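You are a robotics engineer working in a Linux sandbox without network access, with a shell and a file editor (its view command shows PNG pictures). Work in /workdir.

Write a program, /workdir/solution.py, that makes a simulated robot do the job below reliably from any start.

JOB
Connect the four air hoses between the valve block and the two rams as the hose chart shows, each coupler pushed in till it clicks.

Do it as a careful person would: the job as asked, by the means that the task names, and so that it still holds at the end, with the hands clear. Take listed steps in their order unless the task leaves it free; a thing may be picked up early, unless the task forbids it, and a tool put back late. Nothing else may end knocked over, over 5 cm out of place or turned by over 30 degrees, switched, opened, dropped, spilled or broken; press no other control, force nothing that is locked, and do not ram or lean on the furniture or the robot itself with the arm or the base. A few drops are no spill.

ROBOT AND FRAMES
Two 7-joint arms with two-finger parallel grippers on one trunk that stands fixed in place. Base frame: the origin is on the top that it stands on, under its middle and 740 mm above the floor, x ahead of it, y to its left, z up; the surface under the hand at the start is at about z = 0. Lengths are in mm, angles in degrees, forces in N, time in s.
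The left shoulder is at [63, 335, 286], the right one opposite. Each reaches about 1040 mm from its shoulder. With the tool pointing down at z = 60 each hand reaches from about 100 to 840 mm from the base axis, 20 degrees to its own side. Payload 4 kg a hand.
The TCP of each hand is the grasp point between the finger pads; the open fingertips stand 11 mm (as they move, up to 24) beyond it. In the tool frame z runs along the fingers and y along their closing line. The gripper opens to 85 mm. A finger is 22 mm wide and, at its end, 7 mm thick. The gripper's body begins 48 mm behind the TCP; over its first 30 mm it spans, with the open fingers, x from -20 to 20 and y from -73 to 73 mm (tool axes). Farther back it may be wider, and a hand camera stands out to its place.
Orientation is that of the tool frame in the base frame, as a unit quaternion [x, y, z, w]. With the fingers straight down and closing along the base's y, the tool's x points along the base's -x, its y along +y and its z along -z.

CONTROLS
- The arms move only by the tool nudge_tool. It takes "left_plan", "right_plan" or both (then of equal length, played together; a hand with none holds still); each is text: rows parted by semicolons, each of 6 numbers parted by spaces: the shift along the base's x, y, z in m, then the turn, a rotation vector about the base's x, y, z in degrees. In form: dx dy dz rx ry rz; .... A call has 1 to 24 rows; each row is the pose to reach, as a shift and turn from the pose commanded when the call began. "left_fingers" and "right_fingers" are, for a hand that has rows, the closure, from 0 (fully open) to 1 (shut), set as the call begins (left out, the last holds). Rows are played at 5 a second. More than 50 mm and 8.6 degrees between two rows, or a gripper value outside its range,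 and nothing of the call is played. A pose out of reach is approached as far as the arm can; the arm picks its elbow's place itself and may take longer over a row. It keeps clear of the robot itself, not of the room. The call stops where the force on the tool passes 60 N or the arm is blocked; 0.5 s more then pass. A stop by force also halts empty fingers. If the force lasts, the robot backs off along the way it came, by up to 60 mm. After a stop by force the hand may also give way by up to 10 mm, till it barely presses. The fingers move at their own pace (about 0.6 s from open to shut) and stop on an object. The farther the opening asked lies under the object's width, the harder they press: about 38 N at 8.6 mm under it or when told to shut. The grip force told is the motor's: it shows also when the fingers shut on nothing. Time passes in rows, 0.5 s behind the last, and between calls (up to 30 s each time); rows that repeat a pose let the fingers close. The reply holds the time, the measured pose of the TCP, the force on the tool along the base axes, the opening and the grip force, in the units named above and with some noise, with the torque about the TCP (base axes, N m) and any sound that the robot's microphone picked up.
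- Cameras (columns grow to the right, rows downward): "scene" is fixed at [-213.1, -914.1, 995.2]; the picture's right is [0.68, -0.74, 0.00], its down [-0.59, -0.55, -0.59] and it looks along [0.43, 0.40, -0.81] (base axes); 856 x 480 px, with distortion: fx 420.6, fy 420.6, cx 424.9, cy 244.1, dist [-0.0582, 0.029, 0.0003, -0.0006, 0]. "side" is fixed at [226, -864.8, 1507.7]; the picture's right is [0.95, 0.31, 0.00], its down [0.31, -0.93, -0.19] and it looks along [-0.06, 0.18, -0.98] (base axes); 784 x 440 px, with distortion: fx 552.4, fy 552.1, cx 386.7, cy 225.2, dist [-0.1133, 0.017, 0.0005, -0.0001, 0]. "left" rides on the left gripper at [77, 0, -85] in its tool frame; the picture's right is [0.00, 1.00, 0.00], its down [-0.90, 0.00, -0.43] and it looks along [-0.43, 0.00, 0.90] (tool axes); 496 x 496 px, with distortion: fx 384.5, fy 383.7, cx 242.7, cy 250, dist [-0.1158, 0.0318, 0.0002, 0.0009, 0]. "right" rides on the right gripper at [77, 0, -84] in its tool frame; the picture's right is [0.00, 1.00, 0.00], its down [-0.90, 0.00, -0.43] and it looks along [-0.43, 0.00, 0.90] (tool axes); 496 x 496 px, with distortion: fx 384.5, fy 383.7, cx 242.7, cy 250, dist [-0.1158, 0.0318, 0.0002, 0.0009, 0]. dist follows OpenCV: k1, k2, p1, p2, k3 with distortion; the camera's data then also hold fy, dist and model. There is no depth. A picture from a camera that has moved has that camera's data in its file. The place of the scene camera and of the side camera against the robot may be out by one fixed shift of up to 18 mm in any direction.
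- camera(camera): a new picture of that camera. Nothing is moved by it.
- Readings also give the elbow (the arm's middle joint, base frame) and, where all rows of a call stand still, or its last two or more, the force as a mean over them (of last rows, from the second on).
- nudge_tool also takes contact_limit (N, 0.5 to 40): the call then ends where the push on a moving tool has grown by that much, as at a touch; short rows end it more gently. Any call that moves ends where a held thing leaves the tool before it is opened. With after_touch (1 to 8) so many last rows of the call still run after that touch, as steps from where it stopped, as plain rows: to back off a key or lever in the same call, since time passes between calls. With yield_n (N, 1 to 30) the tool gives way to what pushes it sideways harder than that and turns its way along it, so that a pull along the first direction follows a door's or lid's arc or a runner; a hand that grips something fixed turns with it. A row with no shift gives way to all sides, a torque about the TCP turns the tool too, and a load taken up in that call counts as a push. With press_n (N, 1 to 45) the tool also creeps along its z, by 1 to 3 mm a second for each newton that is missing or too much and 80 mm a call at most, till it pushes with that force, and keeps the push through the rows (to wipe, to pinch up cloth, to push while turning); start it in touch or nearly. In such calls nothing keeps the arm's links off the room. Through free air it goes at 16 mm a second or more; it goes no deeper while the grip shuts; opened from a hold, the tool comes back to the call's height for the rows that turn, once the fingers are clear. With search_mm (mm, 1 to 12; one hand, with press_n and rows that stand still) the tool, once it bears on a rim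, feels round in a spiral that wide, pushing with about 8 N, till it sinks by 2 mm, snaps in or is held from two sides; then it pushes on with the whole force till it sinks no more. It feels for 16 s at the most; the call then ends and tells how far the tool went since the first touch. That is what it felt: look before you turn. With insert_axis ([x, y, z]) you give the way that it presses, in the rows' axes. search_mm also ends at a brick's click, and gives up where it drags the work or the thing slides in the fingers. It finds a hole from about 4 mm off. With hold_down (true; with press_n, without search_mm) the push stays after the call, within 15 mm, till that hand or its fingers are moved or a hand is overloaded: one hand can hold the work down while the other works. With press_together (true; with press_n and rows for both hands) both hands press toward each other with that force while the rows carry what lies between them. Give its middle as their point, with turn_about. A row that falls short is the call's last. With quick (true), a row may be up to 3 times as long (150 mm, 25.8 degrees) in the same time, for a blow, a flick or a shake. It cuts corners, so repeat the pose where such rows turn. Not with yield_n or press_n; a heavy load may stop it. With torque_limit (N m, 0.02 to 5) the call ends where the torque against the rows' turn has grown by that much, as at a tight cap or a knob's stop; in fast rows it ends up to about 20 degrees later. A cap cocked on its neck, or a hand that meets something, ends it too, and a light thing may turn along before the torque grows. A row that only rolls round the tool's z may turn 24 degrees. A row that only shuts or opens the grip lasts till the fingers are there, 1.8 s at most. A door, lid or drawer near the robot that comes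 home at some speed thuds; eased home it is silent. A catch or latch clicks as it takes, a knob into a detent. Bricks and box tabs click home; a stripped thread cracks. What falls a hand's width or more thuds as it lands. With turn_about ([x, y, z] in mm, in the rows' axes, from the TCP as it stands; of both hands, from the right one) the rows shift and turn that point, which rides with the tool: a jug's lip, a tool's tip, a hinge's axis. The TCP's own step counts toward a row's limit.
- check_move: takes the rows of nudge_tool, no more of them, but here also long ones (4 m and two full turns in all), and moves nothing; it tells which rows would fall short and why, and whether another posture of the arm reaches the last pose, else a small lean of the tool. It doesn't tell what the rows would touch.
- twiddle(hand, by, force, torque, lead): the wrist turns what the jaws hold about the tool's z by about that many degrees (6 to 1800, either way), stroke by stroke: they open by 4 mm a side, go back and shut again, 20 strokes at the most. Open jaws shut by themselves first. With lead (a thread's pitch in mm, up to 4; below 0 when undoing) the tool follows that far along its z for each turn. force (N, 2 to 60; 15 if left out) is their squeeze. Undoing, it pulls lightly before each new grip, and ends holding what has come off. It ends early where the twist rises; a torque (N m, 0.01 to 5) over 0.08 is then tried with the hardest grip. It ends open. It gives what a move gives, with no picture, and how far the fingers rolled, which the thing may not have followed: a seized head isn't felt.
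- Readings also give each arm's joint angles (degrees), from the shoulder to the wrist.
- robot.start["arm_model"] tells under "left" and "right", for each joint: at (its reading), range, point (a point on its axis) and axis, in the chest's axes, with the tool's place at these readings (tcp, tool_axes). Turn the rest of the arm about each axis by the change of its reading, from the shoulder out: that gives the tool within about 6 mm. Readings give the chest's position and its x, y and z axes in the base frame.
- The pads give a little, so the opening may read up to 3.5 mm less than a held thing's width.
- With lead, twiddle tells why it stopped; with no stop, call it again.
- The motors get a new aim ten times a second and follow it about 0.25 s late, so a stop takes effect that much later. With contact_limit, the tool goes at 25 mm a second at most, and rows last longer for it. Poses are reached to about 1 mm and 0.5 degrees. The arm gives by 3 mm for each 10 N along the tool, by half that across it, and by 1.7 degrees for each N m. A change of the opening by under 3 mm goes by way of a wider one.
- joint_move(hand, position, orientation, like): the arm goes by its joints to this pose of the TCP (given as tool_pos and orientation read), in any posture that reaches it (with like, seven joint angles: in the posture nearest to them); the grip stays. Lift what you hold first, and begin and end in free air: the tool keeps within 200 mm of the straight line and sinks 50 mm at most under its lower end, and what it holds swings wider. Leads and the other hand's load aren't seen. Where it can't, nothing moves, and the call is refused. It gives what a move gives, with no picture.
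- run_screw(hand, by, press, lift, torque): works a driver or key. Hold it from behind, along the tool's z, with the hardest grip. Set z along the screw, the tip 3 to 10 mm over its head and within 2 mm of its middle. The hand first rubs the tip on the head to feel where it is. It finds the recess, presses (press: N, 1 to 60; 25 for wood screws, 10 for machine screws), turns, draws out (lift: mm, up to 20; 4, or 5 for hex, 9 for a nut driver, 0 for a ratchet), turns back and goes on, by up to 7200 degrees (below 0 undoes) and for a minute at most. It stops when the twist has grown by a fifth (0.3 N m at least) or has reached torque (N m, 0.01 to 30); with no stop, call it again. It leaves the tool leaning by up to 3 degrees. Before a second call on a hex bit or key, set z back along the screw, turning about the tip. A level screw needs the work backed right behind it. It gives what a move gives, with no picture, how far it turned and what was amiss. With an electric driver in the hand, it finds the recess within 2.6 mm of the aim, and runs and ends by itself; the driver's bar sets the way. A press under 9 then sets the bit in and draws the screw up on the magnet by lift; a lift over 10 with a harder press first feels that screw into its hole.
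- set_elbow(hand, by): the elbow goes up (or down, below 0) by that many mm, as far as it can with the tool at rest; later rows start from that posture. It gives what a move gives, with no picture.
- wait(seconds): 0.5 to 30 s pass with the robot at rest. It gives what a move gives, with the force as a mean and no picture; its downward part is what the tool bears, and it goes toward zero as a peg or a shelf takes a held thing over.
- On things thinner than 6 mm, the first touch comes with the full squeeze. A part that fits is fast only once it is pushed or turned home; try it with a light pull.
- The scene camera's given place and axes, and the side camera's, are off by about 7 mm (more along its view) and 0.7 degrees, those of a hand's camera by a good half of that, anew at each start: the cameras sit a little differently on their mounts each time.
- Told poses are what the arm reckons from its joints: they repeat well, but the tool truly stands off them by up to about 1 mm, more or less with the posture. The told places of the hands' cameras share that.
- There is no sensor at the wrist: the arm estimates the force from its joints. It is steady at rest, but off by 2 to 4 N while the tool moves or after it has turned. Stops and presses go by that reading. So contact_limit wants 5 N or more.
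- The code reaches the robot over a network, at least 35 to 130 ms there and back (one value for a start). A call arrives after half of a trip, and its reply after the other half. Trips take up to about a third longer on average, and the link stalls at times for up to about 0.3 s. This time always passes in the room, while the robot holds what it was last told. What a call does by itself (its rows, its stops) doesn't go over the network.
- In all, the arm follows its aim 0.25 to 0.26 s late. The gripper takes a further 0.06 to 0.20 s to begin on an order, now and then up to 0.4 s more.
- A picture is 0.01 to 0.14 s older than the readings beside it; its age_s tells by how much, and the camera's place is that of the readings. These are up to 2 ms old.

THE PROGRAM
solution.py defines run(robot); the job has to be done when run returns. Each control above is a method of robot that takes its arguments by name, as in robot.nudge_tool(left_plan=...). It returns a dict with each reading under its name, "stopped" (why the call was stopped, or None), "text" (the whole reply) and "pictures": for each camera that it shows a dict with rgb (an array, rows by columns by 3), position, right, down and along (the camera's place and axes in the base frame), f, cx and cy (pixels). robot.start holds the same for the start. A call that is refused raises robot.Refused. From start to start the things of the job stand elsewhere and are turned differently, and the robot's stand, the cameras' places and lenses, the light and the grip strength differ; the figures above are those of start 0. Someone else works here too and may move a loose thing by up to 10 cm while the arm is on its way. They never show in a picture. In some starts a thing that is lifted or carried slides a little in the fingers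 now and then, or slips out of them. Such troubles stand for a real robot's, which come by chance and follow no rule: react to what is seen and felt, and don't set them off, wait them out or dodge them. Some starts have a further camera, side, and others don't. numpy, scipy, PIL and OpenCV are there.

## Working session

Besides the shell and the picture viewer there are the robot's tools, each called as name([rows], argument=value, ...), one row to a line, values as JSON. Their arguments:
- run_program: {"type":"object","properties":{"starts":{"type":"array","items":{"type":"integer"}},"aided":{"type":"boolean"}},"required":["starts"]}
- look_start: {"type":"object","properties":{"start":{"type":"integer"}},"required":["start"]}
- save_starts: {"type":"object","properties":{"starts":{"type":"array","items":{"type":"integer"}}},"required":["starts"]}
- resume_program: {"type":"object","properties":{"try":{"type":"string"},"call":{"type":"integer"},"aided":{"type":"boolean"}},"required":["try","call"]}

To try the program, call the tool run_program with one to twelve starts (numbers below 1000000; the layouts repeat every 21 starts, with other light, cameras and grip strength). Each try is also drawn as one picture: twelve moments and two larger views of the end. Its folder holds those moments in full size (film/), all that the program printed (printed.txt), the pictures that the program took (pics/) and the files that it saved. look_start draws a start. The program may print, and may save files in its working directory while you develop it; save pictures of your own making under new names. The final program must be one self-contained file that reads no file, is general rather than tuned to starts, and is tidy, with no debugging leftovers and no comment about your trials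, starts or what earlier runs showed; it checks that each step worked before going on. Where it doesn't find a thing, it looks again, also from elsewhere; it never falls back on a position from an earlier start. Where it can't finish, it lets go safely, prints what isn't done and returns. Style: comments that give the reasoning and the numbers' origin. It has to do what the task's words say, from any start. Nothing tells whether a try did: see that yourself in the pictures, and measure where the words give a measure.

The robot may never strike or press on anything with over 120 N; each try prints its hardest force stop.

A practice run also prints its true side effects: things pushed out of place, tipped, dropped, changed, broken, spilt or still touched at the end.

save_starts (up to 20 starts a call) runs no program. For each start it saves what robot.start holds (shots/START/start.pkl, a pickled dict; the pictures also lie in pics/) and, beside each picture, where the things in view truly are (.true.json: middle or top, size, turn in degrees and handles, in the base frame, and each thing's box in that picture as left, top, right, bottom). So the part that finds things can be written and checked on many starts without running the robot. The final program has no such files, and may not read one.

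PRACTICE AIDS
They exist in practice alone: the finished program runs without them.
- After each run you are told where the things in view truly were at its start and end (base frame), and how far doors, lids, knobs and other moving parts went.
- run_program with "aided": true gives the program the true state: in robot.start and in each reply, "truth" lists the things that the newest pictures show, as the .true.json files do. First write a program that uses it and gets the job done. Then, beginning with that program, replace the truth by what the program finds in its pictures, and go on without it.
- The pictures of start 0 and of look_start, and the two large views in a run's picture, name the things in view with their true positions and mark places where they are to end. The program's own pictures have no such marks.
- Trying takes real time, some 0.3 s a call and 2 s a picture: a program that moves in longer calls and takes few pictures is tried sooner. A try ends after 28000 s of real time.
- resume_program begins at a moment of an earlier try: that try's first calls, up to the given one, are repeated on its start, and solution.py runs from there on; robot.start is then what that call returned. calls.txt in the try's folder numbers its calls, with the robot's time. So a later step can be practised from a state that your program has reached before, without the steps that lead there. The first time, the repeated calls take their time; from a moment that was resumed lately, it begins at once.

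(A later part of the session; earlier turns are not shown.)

run_program(starts=[2,3,4,8,9,11,13,14,16,17], aided=true)

```text
start 2: the program ran to its end; ended at 681 s after 282 calls; force stops 0; side effects: none; picture: runs/015_start2/film.png
truly, at the start (base frame, mm): blue air hose middle [274.0, -174.0, 4.0]; blue coupler middle [266.0, 9.0, 8.0], turned -2.0 degrees; blue coupler middle [282.0, -358.0, 8.0], turned -176.0 degrees; orange air hose middle [284.0, -637.0, 4.0]; orange coupler middle [292.0, -444.0, 8.0], turned -3.0 degrees; orange coupler middle [263.0, -830.0, 8.0], turned 175.0 degrees; green air hose middle [164.0, -611.0, 4.0]; green coupler middle [126.0, -401.0, 8.0], turned 10.0 degrees; green coupler middle [189.0, -823.0, 8.0], turned -172.0 degrees; yellow air hose middle [255.0, -269.0, 6.0]; yellow coupler middle [335.0, -94.0, 9.0], turned 149.0 degrees; yellow coupler middle [203.0, -455.0, 8.0], turned -13.0 degrees; star cookie middle [435.0, 125.0, 14.0], turned -60.0 degrees; star cookie middle [325.0, 110.0, 14.0], turned 9.0 degrees; sugar topper middle [315.0, 195.0, 31.0], turned -90.0 degrees; fondant ring middle [240.0, 95.0, 14.0], turned -90.0 degrees
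truly, at the end (base frame, mm): blue air hose middle [211.0, -395.0, 23.0]; blue coupler middle [308.0, -433.0, 40.0], turned 168.0 degrees; blue coupler middle [308.0, -352.0, 40.0], turned -90.0 degrees; orange air hose middle [212.0, -563.0, 24.0]; orange coupler middle [309.0, -648.0, 40.0], turned 92.0 degrees; orange coupler middle [309.0, -478.0, 40.0], turned -100.0 degrees; green air hose middle [214.0, -396.0, 28.0]; green coupler middle [308.0, -268.0, 40.0], turned 107.0 degrees; green coupler middle [309.0, -523.0, 40.0], turned -97.0 degrees; yellow air hose middle [212.0, -650.0, 25.0]; yellow coupler middle [307.0, -568.0, 40.0], turned 90.0 degrees; yellow coupler middle [309.0, -732.0, 40.0], turned 89.0 degrees; hose chart middle [530.0, -457.0, 183.0], turned -80.0 degrees
 -0.  0.] -> [ 0.3 -0.  -0.5  0.   1.6  0. ] 0.048497333595394154
pull 5.67365828866039 8.00013306684814 heard: snap
green hose: connected to valve 3
measured [  20.1 -777.3    8.   240.4   -0.     0. ] guess [  20.5 -776.2    8.   240.3    0.     0. ]
taken 0 0 0 [ 0.   0.  -0.2 -0.   5.   0. ] way yaws [-120. -120. -120. -120.  144.   36.    0.    0.    0.    0.] top 293.15872389591675
held [ 0.   0.  -0.2 -0.   5.   0. ] -> [ 1.  -0.  -0.7  0.   5.   0. ] 0.0348838205870929
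pull 5.837547849022194 9.49956213236595 heard: snap
green hose: connected to dose ram A
All four hoses are connected.

start 3: the program ran to its end; ended at 574 s after 263 calls; force stops 0; side effects: none; picture: runs/015_start3/film.png
truly, at the start (base frame, mm): blue air hose middle [293.0, -245.0, 4.0]; blue coupler middle [283.0, -62.0, 8.0], turned 2.0 degrees; blue coupler middle [291.0, -429.0, 8.0], turned -180.0 degrees; orange air hose middle [240.0, -709.0, 4.0]; orange coupler middle [230.0, -516.0, 8.0], turned 2.0 degrees; orange coupler middle [237.0, -903.0, 8.0], turned -180.0 degrees; green air hose middle [181.0, -647.0, 4.0]; green coupler middle [186.0, -433.0, 8.0], turned -2.0 degrees; green coupler middle [161.0, -859.0, 8.0], turned 176.0 degrees; yellow air hose middle [229.0, -185.0, 4.0]; yellow coupler middle [206.0, 7.0, 8.0], turned 6.0 degrees; yellow coupler middle [239.0, -378.0, 8.0], turned -176.0 degrees; hose chart middle [541.0, -390.0, 183.0], turned -86.0 degrees; star cookie middle [435.0, 175.0, 14.0], turned -60.0 degrees; star cookie middle [325.0, 160.0, 14.0], turned 9.0 degrees
truly, at the end (base frame, mm): blue air hose middle [211.0, -346.0, 23.0]; blue coupler middle [308.0, -383.0, 40.0], turned 93.0 degrees; blue coupler middle [308.0, -302.0, 40.0], turned -127.0 degrees; orange air hose middle [212.0, -513.0, 25.0]; orange coupler middle [308.0, -428.0, 40.0], turned 29.0 degrees; orange coupler middle [309.0, -598.0, 39.0], turned -113.0 degrees; green air hose middle [214.0, -346.0, 30.0]; green coupler middle [309.0, -218.0, 40.0], turned -80.0 degrees; green coupler middle [309.0, -473.0, 40.0], turned -93.0 degrees; yellow air hose middle [211.0, -601.0, 28.0]; yellow coupler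 middle [309.0, -518.0, 40.0], turned -82.0 degrees; yellow coupler middle [309.0, -682.0, 40.0], turned -93.0 degrees
.   0. ] -> [ 0.3 -0.1 -0.7  0.  -4.7  0. ] 0.05342711112508134
pull 5.007126288780591 9.093614817917022 heard: snap
green hose: connected to valve 3
measured [ -28.4 -680.1    8.   226.5   -0.     0. ] guess [ -27.1 -681.9    8.   226.2    0.     0. ]
taken 0 0 0 [ 0.   0.  -0.2 -0.   5.   0. ] way yaws [-134. -133. -133. -133.  136.   34.    0.    0.    0.    0.] top 283.5921729722446
held [ 0.   0.  -0.2 -0.   5.   0. ] -> [ 1.3 -0.1 -0.1 -0.   7.8  0. ] 0.04144888697129252
pull 5.35779933793963 9.095263690273782 heard: snap
green hose: connected to dose ram A
All four hoses are connected.

start 4: the program ran to its end; ended at 621 s after 284 calls; force stops 0; side effects: none; picture: runs/015_start4/film.png
truly, at the start (base frame, mm): blue air hose middle [243.0, -381.0, 4.0]; blue coupler middle [182.0, -208.0, 8.0], turned 18.0 degrees; blue coupler middle [292.0, -558.0, 8.0], turned -164.0 degrees; orange air hose middle [212.0, -687.0, 4.0]; orange coupler middle [180.0, -496.0, 8.0], turned 9.0 degrees; orange coupler middle [232.0, -880.0, 8.0], turned -173.0 degrees; green air hose middle [64.0, -639.0, 4.0]; green coupler middle [61.0, -426.0, 8.0], turned 0.0 degrees; green coupler middle [52.0, -852.0, 8.0], turned 178.0 degrees; yellow air hose middle [305.0, -280.0, 4.0]; yellow coupler middle [316.0, -87.0, 8.0], turned -6.0 degrees; yellow coupler middle [291.0, -474.0, 8.0], turned 177.0 degrees; star cookie middle [435.0, 75.0, 14.0], turned -60.0 degrees; star cookie middle [325.0, 60.0, 14.0], turned 9.0 degrees; sugar topper middle [315.0, 145.0, 31.0], turned -90.0 degrees; pastry board middle [355.0,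 145.0, 4.0], turned -90.0 degrees
truly, at the end (base frame, mm): blue air hose middle [210.0, -442.0, 27.0]; blue coupler middle [309.0, -402.0, 40.0], turned -9.0 degrees; blue coupler middle [308.0, -483.0, 40.0], turned -94.0 degrees; orange air hose middle [212.0, -612.0, 29.0]; orange coupler middle [309.0, -698.0, 40.0], turned 76.0 degrees; orange coupler middle [309.0, -528.0, 39.0], turned -101.0 degrees; green air hose middle [214.0, -445.0, 24.0]; green coupler middle [307.0, -318.0, 40.0], turned -89.0 degrees; green coupler middle [308.0, -573.0, 40.0], turned -96.0 degrees; yellow air hose middle [211.0, -700.0, 27.0]; yellow coupler middle [309.0, -618.0, 40.0], turned -78.0 degrees; yellow coupler middle [309.0, -782.0, 40.0], turned -88.0 degrees; hose chart middle [531.0, -533.0, 183.0], turned -89.0 degrees
p 407.0
held [ 0.  0.  0. -0. -0.  0.] -> [ 0.9  0.1 -0.2  0.1  1.   0. ] 0.027784258877627286
pull 5.078463308119192 8.698810547248321 heard: snap
blue hose: connected to dose ram B
measured [  55.2 -622.2    8.   244.8    0.     0. ] guess [  54.8 -623.3    8.   244.6    0.     0. ]
taken 0 2 0 [ 0.  0.  0. -0. -0.  0.] way yaws [-115. -115. -115. -115.  -46.    0.    0.    0.    0.] top 110.0
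held [ 0.  0.  0. -0. -0.  0.] -> [ 0.3 -0.  -0.  -0.  -0.2  0. ] 0.018283773799874208
pull 4.408626786900631 8.69919770262621 heard: snap
blue hose: connected to valve 1
All four hoses are connected.

start 8: the program ran to its end; ended at 609 s after 279 calls; force stops 0; side effects: none; picture: runs/015_start8/film.png
truly, at the start (base frame, mm): blue air hose middle [119.0, -359.0, 4.0]; blue coupler middle [140.0, -177.0, 8.0], turned -8.0 degrees; blue coupler middle [86.0, -539.0, 8.0], turned 171.0 degrees; orange air hose middle [272.0, -792.0, 6.0]; orange coupler middle [100.0, -707.0, 8.0], turned -120.0 degrees; orange coupler middle [458.0, -843.0, 8.0], turned 76.0 degrees; green air hose middle [172.0, -723.0, 4.0]; green coupler middle [249.0, -523.0, 8.0], turned -24.0 degrees; green coupler middle [90.0, -920.0, 8.0], turned 159.0 degrees; yellow air hose middle [258.0, -238.0, 4.0]; yellow coupler middle [250.0, -432.0, 8.0], turned 179.0 degrees; hose chart middle [552.0, -523.0, 183.0], turned -89.0 degrees; star cookie middle [435.0, 125.0, 14.0], turned -60.0 degrees; pastry board middle [355.0, 195.0, 4.0], turned -90.0 degrees; sugar topper middle [315.0, 195.0, 31.0], turned -90.0 degrees; star cookie middle [430.0, 265.0, 14.0], turned -37.0 degrees
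truly, at the end (base frame, mm): blue air hose middle [209.0, -393.0, 29.0]; blue coupler middle [307.0, -433.0, 40.0], turned 75.0 degrees; blue coupler middle [307.0, -352.0, 40.0], turned -85.0 degrees; orange air hose middle [211.0, -562.0, 30.0]; orange coupler middle [309.0, -478.0, 40.0], turned 84.0 degrees; orange coupler middle [308.0, -648.0, 40.0], turned 36.0 degrees; green air hose middle [212.0, -396.0, 25.0]; green coupler middle [308.0, -522.0, 40.0], turned -86.0 degrees; green coupler middle [308.0, -269.0, 40.0], turned -88.0 degrees; yellow air hose middle [209.0, -650.0, 27.0]; yellow coupler middle [307.0, -568.0, 40.0], turned -83.0 degrees; yellow coupler middle [308.0, -732.0, 40.0], turned -90.0 degrees; hose chart middle [552.0, -523.0, 183.0], turned -89.0 degrees
0.  0.] -> [ 0.4 -0.1 -0.1  0.   1.   0. ] 0.036942921117997525
pull 4.800957401358068 8.996403648886892 heard: snap
blue hose: connected to valve 1
measured [ -13.6 -573.3    8.   218.9   -0.     0. ] guess [ -13.8 -573.9    8.   218.8    0.     0. ]
taken 0 1 0 [-0.  -0.  -0.2 -0.   5.   0. ] way yaws [-141. -141. -141. -141. -174.   88.    0.    0.    0.    0.] top 285.52478941271596
held [-0.  -0.  -0.2 -0.   5.   0. ] -> [ 0.6 -0.1 -0.7  0.   5.3  0. ] 0.05256943798754805
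pull 4.804359461371794 8.797201248314657 heard: snap
blue hose: connected to dose ram B
All four hoses are connected.

start 9: the program ran to its end; ended at 655 s after 287 calls; force stops 0; side effects: none; picture: runs/015_start9/film.png
truly, at the start (base frame, mm): blue air hose middle [227.0, -330.0, 4.0]; blue coupler middle [166.0, -157.0, 8.0], turned 15.0 degrees; blue coupler middle [291.0, -502.0, 8.0], turned -157.0 degrees; orange air hose middle [137.0, -641.0, 4.0]; orange coupler middle [105.0, -450.0, 8.0], turned 8.0 degrees; orange coupler middle [155.0, -834.0, 8.0], turned -173.0 degrees; green air hose middle [73.0, -648.0, 4.0]; green coupler middle [33.0, -438.0, 8.0], turned 10.0 degrees; green coupler middle [100.0, -859.0, 8.0], turned -172.0 degrees; yellow air hose middle [275.0, -301.0, 7.0]; yellow coupler middle [332.0, -116.0, 8.0], turned -17.0 degrees; yellow coupler middle [198.0, -478.0, 8.0], turned 158.0 degrees; hose chart middle [520.0, -485.0, 183.0], turned -96.0 degrees; star cookie middle [435.0, 125.0, 14.0], turned -60.0 degrees; star cookie middle [325.0, 110.0, 14.0], turned 9.0 degrees; sugar topper middle [315.0, 195.0, 31.0], turned -90.0 degrees
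truly, at the end (base frame, mm): blue air hose middle [210.0, -393.0, 28.0]; blue coupler middle [308.0, -433.0, 40.0], turned -73.0 degrees; blue coupler middle [308.0, -352.0, 40.0], turned -92.0 degrees; orange air hose middle [212.0, -563.0, 29.0]; orange coupler middle [309.0, -648.0, 40.0], turned -93.0 degrees; orange coupler middle [309.0, -478.0, 40.0], turned -97.0 degrees; green air hose middle [215.0, -395.0, 25.0]; green coupler middle [309.0, -268.0, 40.0], turned -90.0 degrees; green coupler middle [308.0, -523.0, 40.0], turned -95.0 degrees; yellow air hose middle [210.0, -652.0, 27.0]; yellow coupler middle [309.0, -732.0, 40.0], turned -90.0 degrees; yellow coupler middle [306.0, -568.0, 41.0], turned -88.0 degrees; hose chart middle [520.0, -485.0, 183.0], turned -96.0 degrees
0.  0.] -> [-0.1 -0.1  0.2  0.1 -0.5  0. ] 0.03586499809711152
pull 4.677185273926356 8.000339078658662 heard: snap
blue hose: connected to valve 1
measured [ -14.7 -567.5    8.   217.1    0.     0. ] guess [ -15.3 -568.     8.   217.2    0.     0. ]
taken 0 1 0 [-0.  -0.  -0.2 -0.   5.   0. ] way yaws [-143. -143. -143. -143. -175.   87.    0.    0.    0.    0.] top 285.26121313860875
held [-0.  -0.  -0.2 -0.   5.   0. ] -> [-0.1 -0.1 -0.4  0.1  4.4  0. ] 0.04472250725430962
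pull 4.406550392919322 12.099928560132517 heard: snap
blue hose: connected to dose ram B
All four hoses are connected.

start 11: the program ran to its end; ended at 876 s after 376 calls; force stops 0; side effects: none; picture: runs/015_start11/film.png
truly, at the start (base frame, mm): blue air hose middle [302.0, -353.0, 4.0]; blue coupler middle [292.0, -170.0, 8.0], turned 1.0 degrees; blue coupler middle [305.0, -537.0, 8.0], turned -178.0 degrees; orange air hose middle [288.0, -632.0, 4.0]; orange coupler middle [286.0, -439.0, 8.0], turned -4.0 degrees; orange coupler middle [289.0, -826.0, 8.0], turned -179.0 degrees; green air hose middle [188.0, -732.0, 4.0]; green coupler middle [241.0, -525.0, 8.0], turned -15.0 degrees; green coupler middle [122.0, -936.0, 8.0], turned 163.0 degrees; yellow air hose middle [172.0, -335.0, 4.0]; yellow coupler middle [168.0, -142.0, 8.0], turned 0.0 degrees; yellow coupler middle [164.0, -528.0, 8.0], turned 179.0 degrees; hose chart middle [518.0, -533.0, 183.0], turned -82.0 degrees; star cookie middle [435.0, 125.0, 14.0], turned -60.0 degrees; star cookie middle [325.0, 110.0, 14.0], turned 9.0 degrees; fondant ring middle [240.0, 95.0, 14.0], turned -90.0 degrees
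truly, at the end (base frame, mm): blue air hose middle [212.0, -394.0, 23.0]; blue coupler middle [309.0, -433.0, 40.0], turned 93.0 degrees; blue coupler middle [309.0, -352.0, 40.0], turned -91.0 degrees; orange air hose middle [214.0, -565.0, 22.0]; orange coupler middle [309.0, -648.0, 40.0], turned 89.0 degrees; orange coupler middle [309.0, -478.0, 40.0], turned 97.0 degrees; green air hose middle [213.0, -395.0, 27.0]; green coupler middle [308.0, -522.0, 40.0], turned -88.0 degrees; green coupler middle [309.0, -268.0, 39.0], turned -93.0 degrees; yellow air hose middle [211.0, -650.0, 27.0]; yellow coupler middle [309.0, -568.0, 39.0], turned -77.0 degrees; yellow coupler middle [309.0, -732.0, 40.0], turned -91.0 degrees; hose chart middle [518.0, -533.0, 183.0], turned -82.0 degrees
0
held [ 0.  0.  0. -0. -0.  0.] -> [-1.  -0.1  0.1 -0.   1.2  0. ] 0.056551804475078085
pull 3.847367975968488 9.799810078180785 heard: snap
yellow hose: connected to valve 4
measured [  69.  -822.5    8.   253.9   -0.     0. ] guess [  71.  -826.9    8.   252.9    0.     0. ]
taken 0 7 0 [ 0.  0.  0. -0. -0.  0.] way yaws [-107. -106. -106. -106.  -42.    0.    0.    0.    0.] top 110.0
held [ 0.  0.  0. -0. -0.  0.] -> [ 0.2 -0.1  0.1 -0.1  1.   0. ] 0.05185657843910543
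pull 6.812755876925447 10.40011597215916 heard: snap
yellow hose: connected to nozzle ram B
All four hoses are connected.

start 13: the program ran to its end; ended at 570 s after 262 calls; force stops 0; side effects: none; picture: runs/015_start13/film.png
truly, at the start (base frame, mm): blue air hose middle [302.0, 225.0, 7.0]; blue coupler middle [228.0, 57.0, 8.0], turned 152.0 degrees; blue coupler middle [397.0, 381.0, 8.0], turned -32.0 degrees; orange air hose middle [463.0, 468.0, 4.0]; orange coupler middle [328.0, 328.0, 8.0], turned 134.0 degrees; orange coupler middle [590.0, 613.0, 8.0], turned -34.0 degrees; green air hose middle [568.0, 408.0, 4.0]; green coupler middle [424.0, 250.0, 8.0], turned 137.0 degrees; green coupler middle [722.0, 556.0, 8.0], turned -45.0 degrees; yellow air hose middle [251.0, 112.0, 4.0]; yellow coupler middle [149.0, -53.0, 8.0], turned 148.0 degrees; yellow coupler middle [362.0, 270.0, 8.0], turned -32.0 degrees; hose chart middle [269.0, 587.0, 183.0], turned 42.0 degrees
truly, at the end (base frame, mm): blue air hose middle [341.0, 214.0, 32.0]; blue coupler middle [299.0, 312.0, 40.0], turned -135.0 degrees; blue coupler middle [242.0, 255.0, 39.0], turned 34.0 degrees; orange air hose middle [460.0, 336.0, 25.0]; orange coupler middle [331.0, 344.0, 40.0], turned 47.0 degrees; orange coupler middle [452.0, 464.0, 40.0], turned 42.0 degrees; green air hose middle [341.0, 218.0, 29.0]; green coupler middle [183.0, 196.0, 40.0], turned 45.0 degrees; green coupler middle [363.0, 376.0, 40.0], turned 44.0 degrees; yellow air hose middle [522.0, 398.0, 22.0]; yellow coupler middle [395.0, 408.0, 40.0], turned 57.0 degrees; yellow coupler middle [511.0, 524.0, 40.0], turned 48.0 degrees; hose chart middle [269.0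, 587.0, 183.0], turned 42.0 degrees
 0.] top 407.0
held [ 0.  0.  0. -0. -0.  0.] -> [ 1.1 -0.1 -0.3  0.  -0.3  0. ] 0.03753734453122121
pull 4.634139225841619 9.97026825405998 heard: snap
blue hose: connected to valve 1
measured [425.5 -10.7   8.  280.7  -0.    0. ] guess [424.8  -9.7   8.  280.5   0.    0. ]
taken 0 1 17 [ 0.  0.  0. -0. -0.  0.] way yaws [145. 146. 146. 146.  58.   0.   0.   0.   0.] top 106.94133291741247
held [ 0.  0.  0. -0. -0.  0.] -> [ 1.5 -0.1 -0.   0.1  2.2  0. ] 0.033229552114087686
pull 5.635003826029839 11.667166252948947 heard: snap
blue hose: connected to dose ram B
All four hoses are connected.

start 14: the program ran to its end; ended at 892 s after 385 calls; force stops 0; side effects: none; picture: runs/015_start14/film.png
truly, at the start (base frame, mm): blue air hose middle [198.0, -239.0, 4.0]; blue coupler middle [240.0, -62.0, 8.0], turned 170.0 degrees; blue coupler middle [119.0, -404.0, 8.0], turned -29.0 degrees; orange air hose middle [256.0, -760.0, 4.0]; orange coupler middle [261.0, -566.0, 8.0], turned -2.0 degrees; orange coupler middle [238.0, -953.0, 8.0], turned 176.0 degrees; green air hose middle [18.0, -660.0, 4.0]; green coupler middle [1.0, -447.0, 8.0], turned 3.0 degrees; green coupler middle [19.0, -873.0, 8.0], turned -179.0 degrees; yellow air hose middle [187.0, -289.0, 7.0]; yellow coupler middle [123.0, -106.0, 8.0], turned 16.0 degrees; yellow coupler middle [243.0, -474.0, 8.0], turned -161.0 degrees; hose chart middle [506.0, -602.0, 183.0], turned -94.0 degrees; star cookie middle [385.0, 75.0, 14.0], turned -60.0 degrees; star cookie middle [275.0, 60.0, 14.0], turned 9.0 degrees; sugar topper middle [265.0, 145.0, 31.0], turned -90.0 degrees
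truly, at the end (base frame, mm): blue air hose middle [159.0, -444.0, 28.0]; blue coupler middle [257.0, -402.0, 40.0], turned -90.0 degrees; blue coupler middle [259.0, -483.0, 40.0], turned -89.0 degrees; orange air hose middle [162.0, -612.0, 25.0]; orange coupler middle [259.0, -527.0, 39.0], turned -49.0 degrees; orange coupler middle [259.0, -698.0, 40.0], turned -94.0 degrees; green air hose middle [164.0, -447.0, 35.0]; green coupler middle [258.0, -572.0, 40.0], turned -92.0 degrees; green coupler middle [258.0, -318.0, 40.0], turned 90.0 degrees; yellow air hose middle [160.0, -700.0, 29.0]; yellow coupler middle [258.0, -618.0, 40.0], turned -86.0 degrees; yellow coupler middle [258.0, -782.0, 40.0], turned -89.0 degrees; hose chart middle [506.0, -602.0, 183.0], turned -94.0 degrees
. -0. -0.  0.] -> [ 0.  -0.  -0.3 -0.1 -0.2  0. ] 0.03787548152008964
pull 4.918403568119946 8.300260592607659 heard: snap
green hose: connected to valve 3
measured [  30.4 -876.1    8.   260.6   -0.     0. ] guess [  30.6 -876.7    8.   260.6    0.     0. ]
taken 0 0 -41 [ 0.  0.  0. -0. -0.  0.] way yaws [-100.  -99.  -99.  -99.  -84.  -40.    0.    0.    0.    0.] top 301.85608809571886
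held [ 0.  0.  0. -0. -0.  0.] -> [ 1.7  0.1 -0.3 -0.   0.2  0. ] 0.044472410395992513
pull 3.2787857167152032 9.199558880326913 heard: snap
green hose: connected to dose ram A
All four hoses are connected.

start 16: the program ran to its end; ended at 1038 s after 476 calls; force stops 1, the hardest at 70 N; side effects: none; picture: runs/015_start16/film.png
truly, at the start (base frame, mm): blue air hose middle [249.0, -419.0, 4.0]; blue coupler middle [194.0, -244.0, 8.0], turned 17.0 degrees; blue coupler middle [293.0, -597.0, 8.0], turned -165.0 degrees; orange air hose middle [156.0, -681.0, 7.0]; orange coupler middle [210.0, -495.0, 8.0], turned -20.0 degrees; orange coupler middle [98.0, -866.0, 8.0], turned 164.0 degrees; green air hose middle [185.0, -692.0, 4.0]; green coupler middle [132.0, -486.0, 8.0], turned 12.0 degrees; green coupler middle [211.0, -903.0, 8.0], turned -177.0 degrees; yellow air hose middle [200.0, -384.0, 4.0]; yellow coupler middle [148.0, -198.0, 8.0], turned 14.0 degrees; yellow coupler middle [236.0, -574.0, 8.0], turned -170.0 degrees; hose chart middle [543.0, -624.0, 183.0], turned -94.0 degrees; star cookie middle [435.0, 75.0, 14.0], turned -60.0 degrees; star cookie middle [325.0, 60.0, 14.0], turned 9.0 degrees; sugar topper middle [315.0, 145.0, 31.0], turned -90.0 degrees
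truly, at the end (base frame, mm): blue air hose middle [210.0, -444.0, 26.0]; blue coupler middle [309.0, -483.0, 40.0], turned -89.0 degrees; blue coupler middle [308.0, -402.0, 40.0], turned -91.0 degrees; orange air hose middle [246.0, -538.0, 14.0]; orange coupler middle [311.0, -653.0, 8.0], turned 6.0 degrees; orange coupler middle [309.0, -527.0, 39.0], turned 85.0 degrees; green air hose middle [214.0, -444.0, 23.0]; green coupler middle [308.0, -318.0, 40.0], turned -89.0 degrees; green coupler middle [308.0, -572.0, 40.0], turned -95.0 degrees; yellow air hose middle [211.0, -701.0, 26.0]; yellow coupler middle [307.0, -617.0, 40.0], turned 90.0 degrees; yellow coupler middle [309.0, -782.0, 40.0], turned 91.0 degrees; hose chart middle [543.0, -624.0, 183.0], turned -94.0 degrees
-621.1    8.  -117.7    0.     0. ]
taken 0 None 0 [ 0.  0.  0. -0. -0.  0.] way yaws [-118. -118. -118. -118. -117. -116. -116. -116. -116.] top 97.0
orange hose: shifted for a better grip
measured [ 195.1 -849.5   11.7   46.7   -2.1    0. ] guess [ 198.2 -848.     8.    46.3    0.     0. ]
taken 0 3 0 [ 0.  0.  0. -0. -0.  0.] way yaws [46. 46. 46. 46. 19.  0.  0.  0.  0.] top 110.0
held [ 0.  0.  0. -0. -0.  0.] -> [-1.3  0.1 -0.3 -0.1 -1.5  0. ] 0.06006449325131165
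pull 4.712685456939253 7.808090226920259 heard: snap
orange hose: connected to valve 2
Not done: orange hose to nozzle ram A.

start 17: the program ran to its end; ended at 588 s after 262 calls; force stops 0; side effects: none; picture: runs/015_start17/film.png
truly, at the start (base frame, mm): blue air hose middle [119.0, -379.0, 4.0]; blue coupler middle [118.0, -195.0, 8.0], turned -1.0 degrees; blue coupler middle [108.0, -562.0, 8.0], turned 178.0 degrees; orange air hose middle [287.0, -648.0, 4.0]; orange coupler middle [287.0, -454.0, 8.0], turned -1.0 degrees; orange coupler middle [275.0, -841.0, 8.0], turned 177.0 degrees; green air hose middle [195.0, -669.0, 4.0]; green coupler middle [178.0, -456.0, 8.0], turned 4.0 degrees; green coupler middle [199.0, -882.0, 8.0], turned -178.0 degrees; yellow air hose middle [268.0, -236.0, 4.0]; yellow coupler middle [288.0, -44.0, 8.0], turned -7.0 degrees; yellow coupler middle [235.0, -427.0, 8.0], turned 171.0 degrees; star cookie middle [435.0, 125.0, 14.0], turned -60.0 degrees; star cookie middle [325.0, 110.0, 14.0], turned 9.0 degrees; hose chart middle [527.0, -430.0, 183.0], turned -89.0 degrees
truly, at the end (base frame, mm): blue air hose middle [210.0, -394.0, 26.0]; blue coupler middle [307.0, -352.0, 40.0], turned 89.0 degrees; blue coupler middle [308.0, -433.0, 40.0], turned 91.0 degrees; orange air hose middle [212.0, -563.0, 26.0]; orange coupler middle [309.0, -648.0, 40.0], turned -83.0 degrees; orange coupler middle [309.0, -478.0, 40.0], turned -93.0 degrees; green air hose middle [215.0, -396.0, 24.0]; green coupler middle [308.0, -268.0, 40.0], turned 89.0 degrees; green coupler middle [309.0, -523.0, 40.0], turned -95.0 degrees; yellow air hose middle [210.0, -650.0, 26.0]; yellow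 coupler middle [307.0, -568.0, 40.0], turned -84.0 degrees; yellow coupler middle [308.0, -732.0, 40.0], turned -87.0 degrees; hose chart middle [527.0, -430.0, 183.0], turned -89.0 degrees
5.   0. ] -> [ 1.3  0.1 -0.3 -0.1  6.   0. ] 0.03714945861357349
pull 5.159803505639325 9.399911217819549 heard: snap
blue hose: connected to valve 1
measured [ -36.1 -508.     8.   198.9    0.     0. ] guess [ -37.2 -510.6    8.   199.1    0.     0. ]
taken 0 1 0 [ 0.  -0.  -3.4  0.8  5.1  9. ] way yaws [-161. -161. -161. -161.  119.   29.   -1.   -1.   -1.   -1.] top 314.0155202720691
held [ 0.  -0.  -3.4  0.8  5.1  9. ] -> [ 1.5  0.  -3.7  0.7  5.8  0. ] 0.05164752900249662
pull 4.4520325877105345 9.99984020419188 heard: snap
blue hose: connected to dose ram B
All four hoses are connected.
```

```bash
cd /workdir; head -20 /tmp/top.txt | cut -c1-100; cp -r src /tmp/src_015; for s in 16; do echo == $s; grep -v '^  #' runs/015_start$s/log.txt | cut -c1-170 | grep -v '^held\|^pull\|^\[\|^measured\|  seat' | awk '{k=$1" "$2; if ($NF=="None" && $2!="0") next; print}' ; done; grep -n 'stopped\|REFUSED\|heard: [^s]' runs/015_start*/log.txt | cut -c1-330
```

```text
top - 15:43:31 up 11:06,  0 users,  load average: 5.90, 2.44, 1.23
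Tasks: 121 total, 9 running, 112 sleep, 0 d-sleep, 0 stopped, 0 zombie
%Cpu(s): 97.8 us,  0.0 sy,  0.0 ni,  0.0 id,  0.0 wa,  0.0 hi,  0.0 si,  2.2 st 
MiB Mem :   3984.8 total,   2696.6 free,   1128.8 used,    388.8 buff/cache     
MiB Swap:      0.0 total,      0.0 free,      0.0 used.   2856.0 avail Mem 

  PID USER      PR  NI    VIRT    RES    SHR S  %CPU  %MEM     TIME+ COMMAND
 4240 agent     20   0  530008 140568  60528 R  27.5   3.4   0:36.79 python3.13
 4246 agent     20   0  532512 143036  60580 R  27.5   3.5   0:39.46 python3.13
 4267 agent     20   0  521652 132844  60396 R  27.5   3.3   0:19.73 python3.13
 4234 agent     20   0  524724 135468  60448 R  22.9   3.3   0:36.27 python3.13
 4260 agent     20   0  521652 132612  60640 R  22.9   3.2   0:15.32 python3.13
 4275 agent     20   0  521652 132480  60596 R  22.9   3.2   0:21.15 python3.13
 4284 agent     20   0  520720 131556  60548 R  22.9   3.2   0:17.39 python3.13
 4304 agent     20   0  521376 131076  58728 R  18.3   3.2   0:11.67 python3.13
    1 root      10 -10   74432  19964   9356 S   0.0   0.5   1:53.70 process_a+
    2 root      20   0       0      0      0 S   0.0   0.0   0:00.04 kthreadd
    3 root      20   0       0      0      0 S   0.0   0.0   0:00.00 pool_work+
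    4 root       0 -20       0      0      0 I   0.0   0.0   0:00.00 kworker/R+
    5 root       0 -20       0      0      0 I   0.0   0.0   0:00.00 kworker/R+
== 16
module 0.7128704107162106 (array([ 325. , -549.5,    0. ]), 360.0)
   blue 0 [-123.4  294.6    8. ] 106 cost 46.3 (26.8, None, 0, array([30.1, -4.3]))
   yellow 0 [-169.6  344.3    8. ] 99 cost 48.1 (23.8, None, 0, array([20.1, -4.7]))
   yellow 0 [-84.8 -19.8   8. ] -77 cost 48.1 (15.2, 7, 0, array([-0.,  0.]))
   green 0 [-186.6   54.4    8. ] 102 cost 48.2 None
   green 0 [-109.8 -345.3    8. ] -86 cost 48.2 None
   orange 0 [-219.3 -308.     8. ] -105 cost 49.0 (12.6, 3, 0, array([-0.,  0.]))
taken 0 3 0 [ 0.  0.  0. -0. -0.  0.] way yaws [-105. -104. -104. -104. -104.   55.   55.   55.   55.   55.    0.    0.    0.    0.] top 427.0
orange hose: connected to valve 2
   orange 0 [-267.7 -203.4    8. ] -119 cost 5.2 (2.7, 6, 0, array([-0.,  0.]))
taken 0 6 0 [ 0.  0.  0. -0. -0.  0.] way yaws [-119. -118. -118. -118.  -47.    0.    0.    0.    0.] top 110.0
orange hose: connected to nozzle ram A
   blue 0 [-121.6  293.7    8. ] 105 cost 45.8 (27.2, None, 0, array([30.1, -4.3]))
   yellow 0 [-168.4  344.5    8. ] 100 cost 48.1 (24.3, None, 0, array([20.1, -4.7]))
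   yellow 0 [-84.2 -21.4   8. ] -80 cost 48.1 (11.2, 5, 0, array([-0.,  0.]))
   green 0 [-185.9   54.4    8. ] 100 cost 48.3 None
   green 0 [-110.4 -347.2    8. ] -81 cost 48.3 None
taken 0 5 0 [ 0.  0.  0. -0. -0.  0.] way yaws [-80. -79. -79. -79. -79.  55.  55.  55.  55.  55.   0.   0.   0.   0.] top 427.0
yellow hose: a move was stopped (stopped (right hand): the force on the tool passed its limit at 70 N (the readings are from after the stop); the commanded pose is now th
   blue 0 [-121.8  293.7    8. ] 106 cost 45.8 (27.2, None, 0, array([30.1, -4.3]))
   green 0 [-111.7 -348.3    8. ] -80 cost 48.3 (17.4, 4, 0, array([-0.,  0.]))
   yellow 0 [-160.5  250.9    8. ] 92 cost 48.5 None
   blue 0 [-28.5 -40.6   8. ] -74 cost 56.5 None
taken 0 4 0 [ 0.  0.  0. -0. -0.  0.] way yaws [-80. -81. -81. -81. -81.  55.  55.  55.  55.  55.   0.   0.   0.   0.] top 446.0
green hose: connected to valve 3
   green 0 [-307.6 -267.9    8. ] -121 cost 5.3 (11.2, 0, -9, array([5., 0.]))
green hose: it cannot be looked at
   green 52 [-276. -213.    8.] -117 cost 27.3 (20.5, None, 0, array([-0.,  0.]))
   green 0 [-307.6 -268.1    8. ] -121 cost 30.2 (9.6, 0, -9, array([5., 0.]))
taken 0 0 -9 [-0.  -0.  -0.2  0.   5.   0. ] way yaws [-121. -121. -121. -121.  144.   36.    0.    0.    0.    0.] top 291.5705790886749
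green hose: connected to dose ram A
   blue 0 [-123.6  294.8    8. ] 106 cost 46.3 (27.1, None, 0, array([30.1, -4.3]))
   yellow 0 [-174.  246.    8.] 102 cost 48.3 None
taken 0 None 0 [ 0.   0.  -6.6 -2.5 30.1 -4.3] way yaws [106. 106. 106. 106.  98.  91.  91.  91.  91.] top 103.53603743631965
blue hose: shifted for a better grip
   blue 0 [-91.1 449.2   8. ] 93 cost 46.6 (22.5, 2, 0, array([-0.,  0.]))
   blue 0 [-67.3 102.2   8. ] -85 cost 46.6 None
   yellow 0 [-173.7  247.9    8. ] 98 cost 48.4 None
taken 0 2 0 [ 0.  0.  0. -0. -0.  0.] way yaws [93. 93. 93. 93. 93. 55. 55. 55. 55. 55.  0.  0.  0.  0.] top 407.0
blue hose: connected to valve 1
   blue 0 [-264.2 -152.2    8. ] -110 cost 1.4 (6.9, 1, 9, array([-0.,  0.]))
taken 0 1 9 [ 0.  0.  0. -0. -0.  0.] way yaws [-110. -110. -110. -110.  150.   37.    0.    0.    0.    0.] top 292.3052885959902
blue hose: connected to dose ram B
   yellow 0 [-174.9  251.2    8. ] 93 cost 48.2 (29.5, None, 0, array([40.1, -3.8]))
taken 0 None 0 [  0.    0.  -10.5  -5.8  40.3  -6.9] way yaws [93. 98. 98. 98. 89. 80. 80. 80. 80.] top 104.5561578543358
yellow hose: shifted for a better grip
   yellow 0 [-78.2 451.9   8. ] 78 cost 47.4 (8.7, 5, 0, array([-0.,  0.]))
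taken 0 5 0 [ 0.  0.  0. -0. -0.  0.] way yaws [78. 82. 82. 82. 82. 55. 55. 55. 55. 55.  0.  0.  0.  0.] top 427.0
yellow hose: connected to valve 4
   yellow 0 [-240.9 -321.3    8. ] -97 cost 3.9 (3.1, 7, 0, array([-0.,  0.]))
taken 0 7 0 [ 0.  0.  0. -0. -0.  0.] way yaws [-97. -97. -97. -97. -39.   0.   0.   0.   0.] top 110.0
yellow hose: connected to nozzle ram B
   orange 0 [-163.3   21.7    8. ] 68 cost 4.2 (5.8, 3, 9, array([-14.,   0.]))
taken 105 3 0 [-1.  0. -1. -0. -7.  0.] way yaws [68. 69. 69. 69. 27.  0.  0.  0.  0.] top 110.5931283399369
orange hose: another hose lies in the fingers' way
   orange 37 [-188.4  -28.6    8. ] 57 cost 25.7 (28.4, None, 0, array([-0.,  0.]))
   orange 42 [-217.5  -72.3    8. ] -118 cost 25.9 (24.3, None, 0, array([-0.,  0.]))
taken 0 None 0 [ 0.  0.  0. -0. -0.  0.] way yaws [-118. -118. -118. -118. -117. -116. -116. -116. -116.] top 97.0
orange hose: shifted for a better grip
   orange 0 [-122.3 -299.5    8. ] 46 cost 19.7 (2.4, 3, 0, array([-0.,  0.]))
taken 0 3 0 [ 0.  0.  0. -0. -0.  0.] way yaws [46. 46. 46. 46. 19.  0.  0.  0.  0.] top 110.0
orange hose: connected to valve 2
   orange 0 [-10.6 -94.8   8. ] -77 cost 1.1 None
   orange 0 [-10.4 -97.5   8. ] -78 cost 6.2 None
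   orange 0 [  -7.9 -100.     8. ] -83 cost 22.9 None
   orange 0 [-11.2 -95.    8. ] -76 cost 1.0 None
   orange 0 [-11.2 -95.    8. ] -76 cost 3.4 None
   orange 0 [-10.7 -98.2   8. ] -80 cost 6.3 None
Not done: orange hose to nozzle ram A.
runs/015_start11/log.txt:58:  #45 nudge r t=153 real=6.0/362 p=[ 238.8 -478.6   56.9] F=[-2.  -0.7 -0.7] w=15.6 q=[ 116  -25  156  145 -140  -16    2] dq=0  right hand out of reach, approached as far as the arm can: row 6 (row 6: joint 4 at its end (1 is at the shoulder); short by 10.0 mm and 0.0 degrees) | heard: pop
runs/015_start11/log.txt:103:  #73 nudge r t=232 real=5.5/532 p=[ 287.3 -647.9   56.4] F=[-0.9  1.1 -1.3] w=15.6 q=[ 103  -43  142  111 -137  -50   12] dq=0 stopped in row 1 (right hand): the force on the tool changed by as much as was asked; the commanded pose now lies on the row's line, as far along as the tool got stopped in 
runs/015_start11/log.txt:105:  #75 nudge r t=238 real=14.2/550 p=[ 299.8 -646.    55.3] F=[-1.1  0.5 -0.4] w=15.6 q=[ 104  -44  140  110 -135  -52   10] dq=0 stopped in row 2 (right hand): it sank and bears again, or is held from two sides; the commanded pose is now the measured one the right tool went since the first touch: [13
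runs/015_start11/log.txt:122:  #89 joint_move REFUSED it found no way there; nothing moved {'hand': 'right', 'position': [-106.74445915976574, -1154.8241918412443, 696.7039178856542], 'like': [44.60165440539155, -63.697510657032204, 68.74138371250814, 52.679704947171516, -75.8492214251853, -22.59426143086581, 11.773487881670563]
runs/015_start11/log.txt:123:  #90 joint_move REFUSED it found no way there; nothing moved {'hand': 'right', 'position': [396.11293957715196, -1074.6613886817943, 594.1168828800281], 'like': [70.90239964495835, -56.61620478156034, 103.93815685807125, 60.08229038571554, -45.06494254026313, 18.100721152288497, 50.350193995784196],
runs/015_start11/log.txt:124:  #91 joint_move REFUSED it found no way there; nothing moved {'hand': 'right', 'position': [417.4193480766555, -1083.357797700472, 598.2565148641896], 'like': [75.58406172961085, -59.665321100179355, 105.02423049073901, 52.287156970923036, -42.461083488364295, 24.424397822852168, 63.92963709733755],
runs/015_start11/log.txt:140:  #101 joint_move REFUSED it found no way there; nothing moved {'hand': 'right', 'position': [-106.71119352693006, -1155.452583773668, 696.2654505861967], 'like': [44.673303933298264, -63.77984248257095, 68.75325033383992, 52.611965525567655, -75.81912682336474, -22.485321290977875, 11.94010456035813
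runs/015_start11/log.txt:141:  #102 joint_move REFUSED it found no way there; nothing moved {'hand': 'right', 'position': [397.2233982683326, -1075.3881074270018, 595.203539058422], 'like': [71.11930599441041, -56.83880108114568, 103.71823224608572, 59.797416491668606, -44.97982107531948, 18.048700717037605, 50.902045815480975],
runs/015_start11/log.txt:142:  #103 joint_move REFUSED it found no way there; nothing moved {'hand': 'right', 'position': [418.5952442580534, -1084.012010871941, 598.9419491236255], 'like': [75.79402004490049, -59.87059438203618, 104.79087067009472, 52.04511391762135, -42.351928484580185, 24.326544933583385, 64.48159228904804], 
runs/015_start11/log.txt:184:  #134 joint_move REFUSED it found no way there; nothing moved {'hand': 'right', 'position': [522.1567429418328, -948.9966810967622, 736.6366886269461], 'like': [86.45660526089515, -32.966026387531244, 115.20552752713475, 64.78934314617086, -41.87053162101286, -3.486209580659999, 80.8705258831741], '
runs/015_start11/log.txt:185:  #135 joint_move REFUSED it found no way there; nothing moved {'hand': 'right', 'position': [521.8514823735645, -961.5215627910004, 840.9617916258335], 'like': [97.15899855364485, -37.22434357727425, 107.22211783320202, 50.25465422812404, -53.995596503041156, -20.365869080399232, 56.49059814497957],
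runs/015_start11/log.txt:447:  #337 nudge r t=804 real=4.6/1425 p=[ 298.3 -567.8   55.2] F=[-0.4  0.2  1.1] w=15.6 q=[ -40   31    4  124   -1   28 -136] dq=0 stopped in row 1 (right hand): the force on the tool changed by as much as was asked; the commanded pose now lies on the row's line, as far along as the tool got stopped i
runs/015_start13/log.txt:219:  #171 nudge l t=393 real=4.1/870 p=[182.  184.3  54.3] F=[2.4 0.6 1.1] w=15.7 q=[ 91  35   2 141  41  34 -84] dq=0 stopped in row 1 (left hand): the force on the tool changed by as much as was asked; the commanded pose now lies on the row's line, as far along as the tool got heard: snap | stopped in
runs/015_start13/log.txt:318:  #252 nudge l t=555 real=4.4/1128 p=[251.4 253.   56. ] F=[-2.9 -2.7  0. ] w=15.7 q=[ -6  27  -8 143 -30  22  72] dq=0 stopped in row 1 (left hand): the force on the tool changed by as much as was asked; the commanded pose now lies on the row's line, as far along as the tool got heard: snap | stoppe
runs/015_start14/log.txt:97:  #74 nudge r t=200 real=8.1/480 p=[ 249.9 -527.5   58. ] F=[-2.1 -1.   2.8] w=15.9 q=[ -45   25    0  136    1   19 -136] dq=0 stopped in row 1 (right hand): the force on the tool changed by as much as was asked; the commanded pose now lies on the row's line, as far along as the tool got heard: snap 
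runs/015_start14/log.txt:536:  #375 nudge r t=861 real=4.2/1534 p=[ 250.3 -307.3   52.8] F=[-2.3 -0.8 -0.9] w=15.6 q=[ 50  42   1 135  37  43  95] dq=0 stopped in row 1 (right hand): the force on the tool changed by as much as was asked; the commanded pose now lies on the row's line, as far along as the tool got heard: snap | st
runs/015_start16/log.txt:115:  #89 joint r t=216 real=7.8/516 p=[ 237.1 -569.   201.2] F=[ 10.9  -4.2 -30.4] w=15.9 q=[  50  -24   88  126 -151  -53  -57] dq=11 stopped (right hand): the force on the tool passed its limit at 70 N (the readings are from after the stop); the commanded pose is now the measured one stops so far: 1, 
runs/015_start16/log.txt:116:yellow hose: a move was stopped (stopped (right hand): the force on the tool passed its limit at 70 N (the readings are from after the stop); the commanded pose is now the measured one)
runs/015_start16/log.txt:117:  #90 nudge r t=217 real=4.9/521 p=[ 189.4 -568.7  209. ] F=[-0.3 -1.  -1.9] w=15.9 q=[  37  -26   79  128 -151  -58  -53] dq=0  heard: pop | stops so far: 1, the hardest at 70 N
runs/015_start16/log.txt:173:  #136 joint_move REFUSED it found no way there; nothing moved {'hand': 'right', 'position': [475.3812010040068, -920.3905208251209, 893.6018556202005], 'like': [82.9362449816198, -39.200923433591726, 98.96872677544854, 49.11246162839161, -63.077044942364054, 9.509332792156115, 60.82189360051434], 'o
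runs/015_start16/log.txt:174:  #137 joint_move REFUSED it found no way there; nothing moved {'hand': 'right', 'position': [509.59744826420797, -896.7651138725969, 862.2777652371217], 'like': [82.94290783971574, -36.47276845138058, 99.40484916989283, 55.52464192098247, -62.4877686924199, 4.1578819023955305, 60.02583053910946], 'o
runs/015_start16/log.txt:175:  #138 joint_move REFUSED it found no way there; nothing moved {'hand': 'right', 'position': [469.70367138718063, -933.5591189344444, 858.0148016748051], 'like': [79.54011235777244, -37.17943960871927, 99.70125104710323, 55.19585473578072, -66.35457684063252, 3.930496695280503, 50.06045794909537], 'o
runs/015_start16/log.txt:339:  #259 joint_move REFUSED it found no way there; nothing moved {'hand': 'right', 'position': [166.24715163099535, -252.28073202605643, 145.06867944733398], 'like': [104.04330514758225, 10.631669627210346, 64.8222047212765, 141.40250345849645, -3.887733166837181, 48.727445221371696, -152.0551833724721
runs/015_start16/log.txt:495:  #375 joint r t=814 real=6.3/1475 p=[ 124.1 -864.9  112.9] F=[ 0.4 -1.  -0.8] w=5.2 q=[-93  43 -17  82  14  56 136] dq=1  heard: pop | stops so far: 1, the hardest at 70 N
runs/015_start3/log.txt:54:  #41 nudge r t=112 real=7.0/304 p=[ 299.  -430.9   59.3] F=[ 3.5  0.5 -1.5] w=15.7 q=[ -32   26   -1  136  -17   24 -133] dq=0 stopped in row 1 (right hand): the force on the tool changed by as much as was asked; the commanded pose now lies on the row's line, as far along as the tool got heard: snap |
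runs/015_start3/log.txt:86:  #67 nudge r t=156 real=5.2/404 p=[ 287.5 -597.7   56. ] F=[-0.6 -1.  -2.3] w=15.9 q=[ -30   33   27  123  -26   31 -106] dq=0 stopped in row 1 (right hand): the force on the tool changed by as much as was asked; the commanded pose now lies on the row's line, as far along as the tool got stopped in ro
runs/015_start3/log.txt:88:  #69 nudge r t=161 real=15.3/421 p=[ 301.7 -598.8   61.2] F=[-1.  -1.5 -0.6] w=15.9 q=[ -23   35   31  119  -22   36 -112] dq=0 stopped in row 2 (right hand): it sank and bears again, or is held from two sides; the commanded pose is now the measured one the right tool went since the first touch: [10.6
runs/015_start9/log.txt:279:  #218 nudge r t=510 real=9.4/1020 p=[199.8 -76.9  30.9] F=[1.3 0.9 2.2] w=16.0 q=[ -92  -39 -143  126  -31   34 -117] dq=0 stopped in row 3 (right hand): the force on the tool changed by as much as was asked; the commanded pose now lies on the row's line, as far along as the tool got stopped in row 3
```

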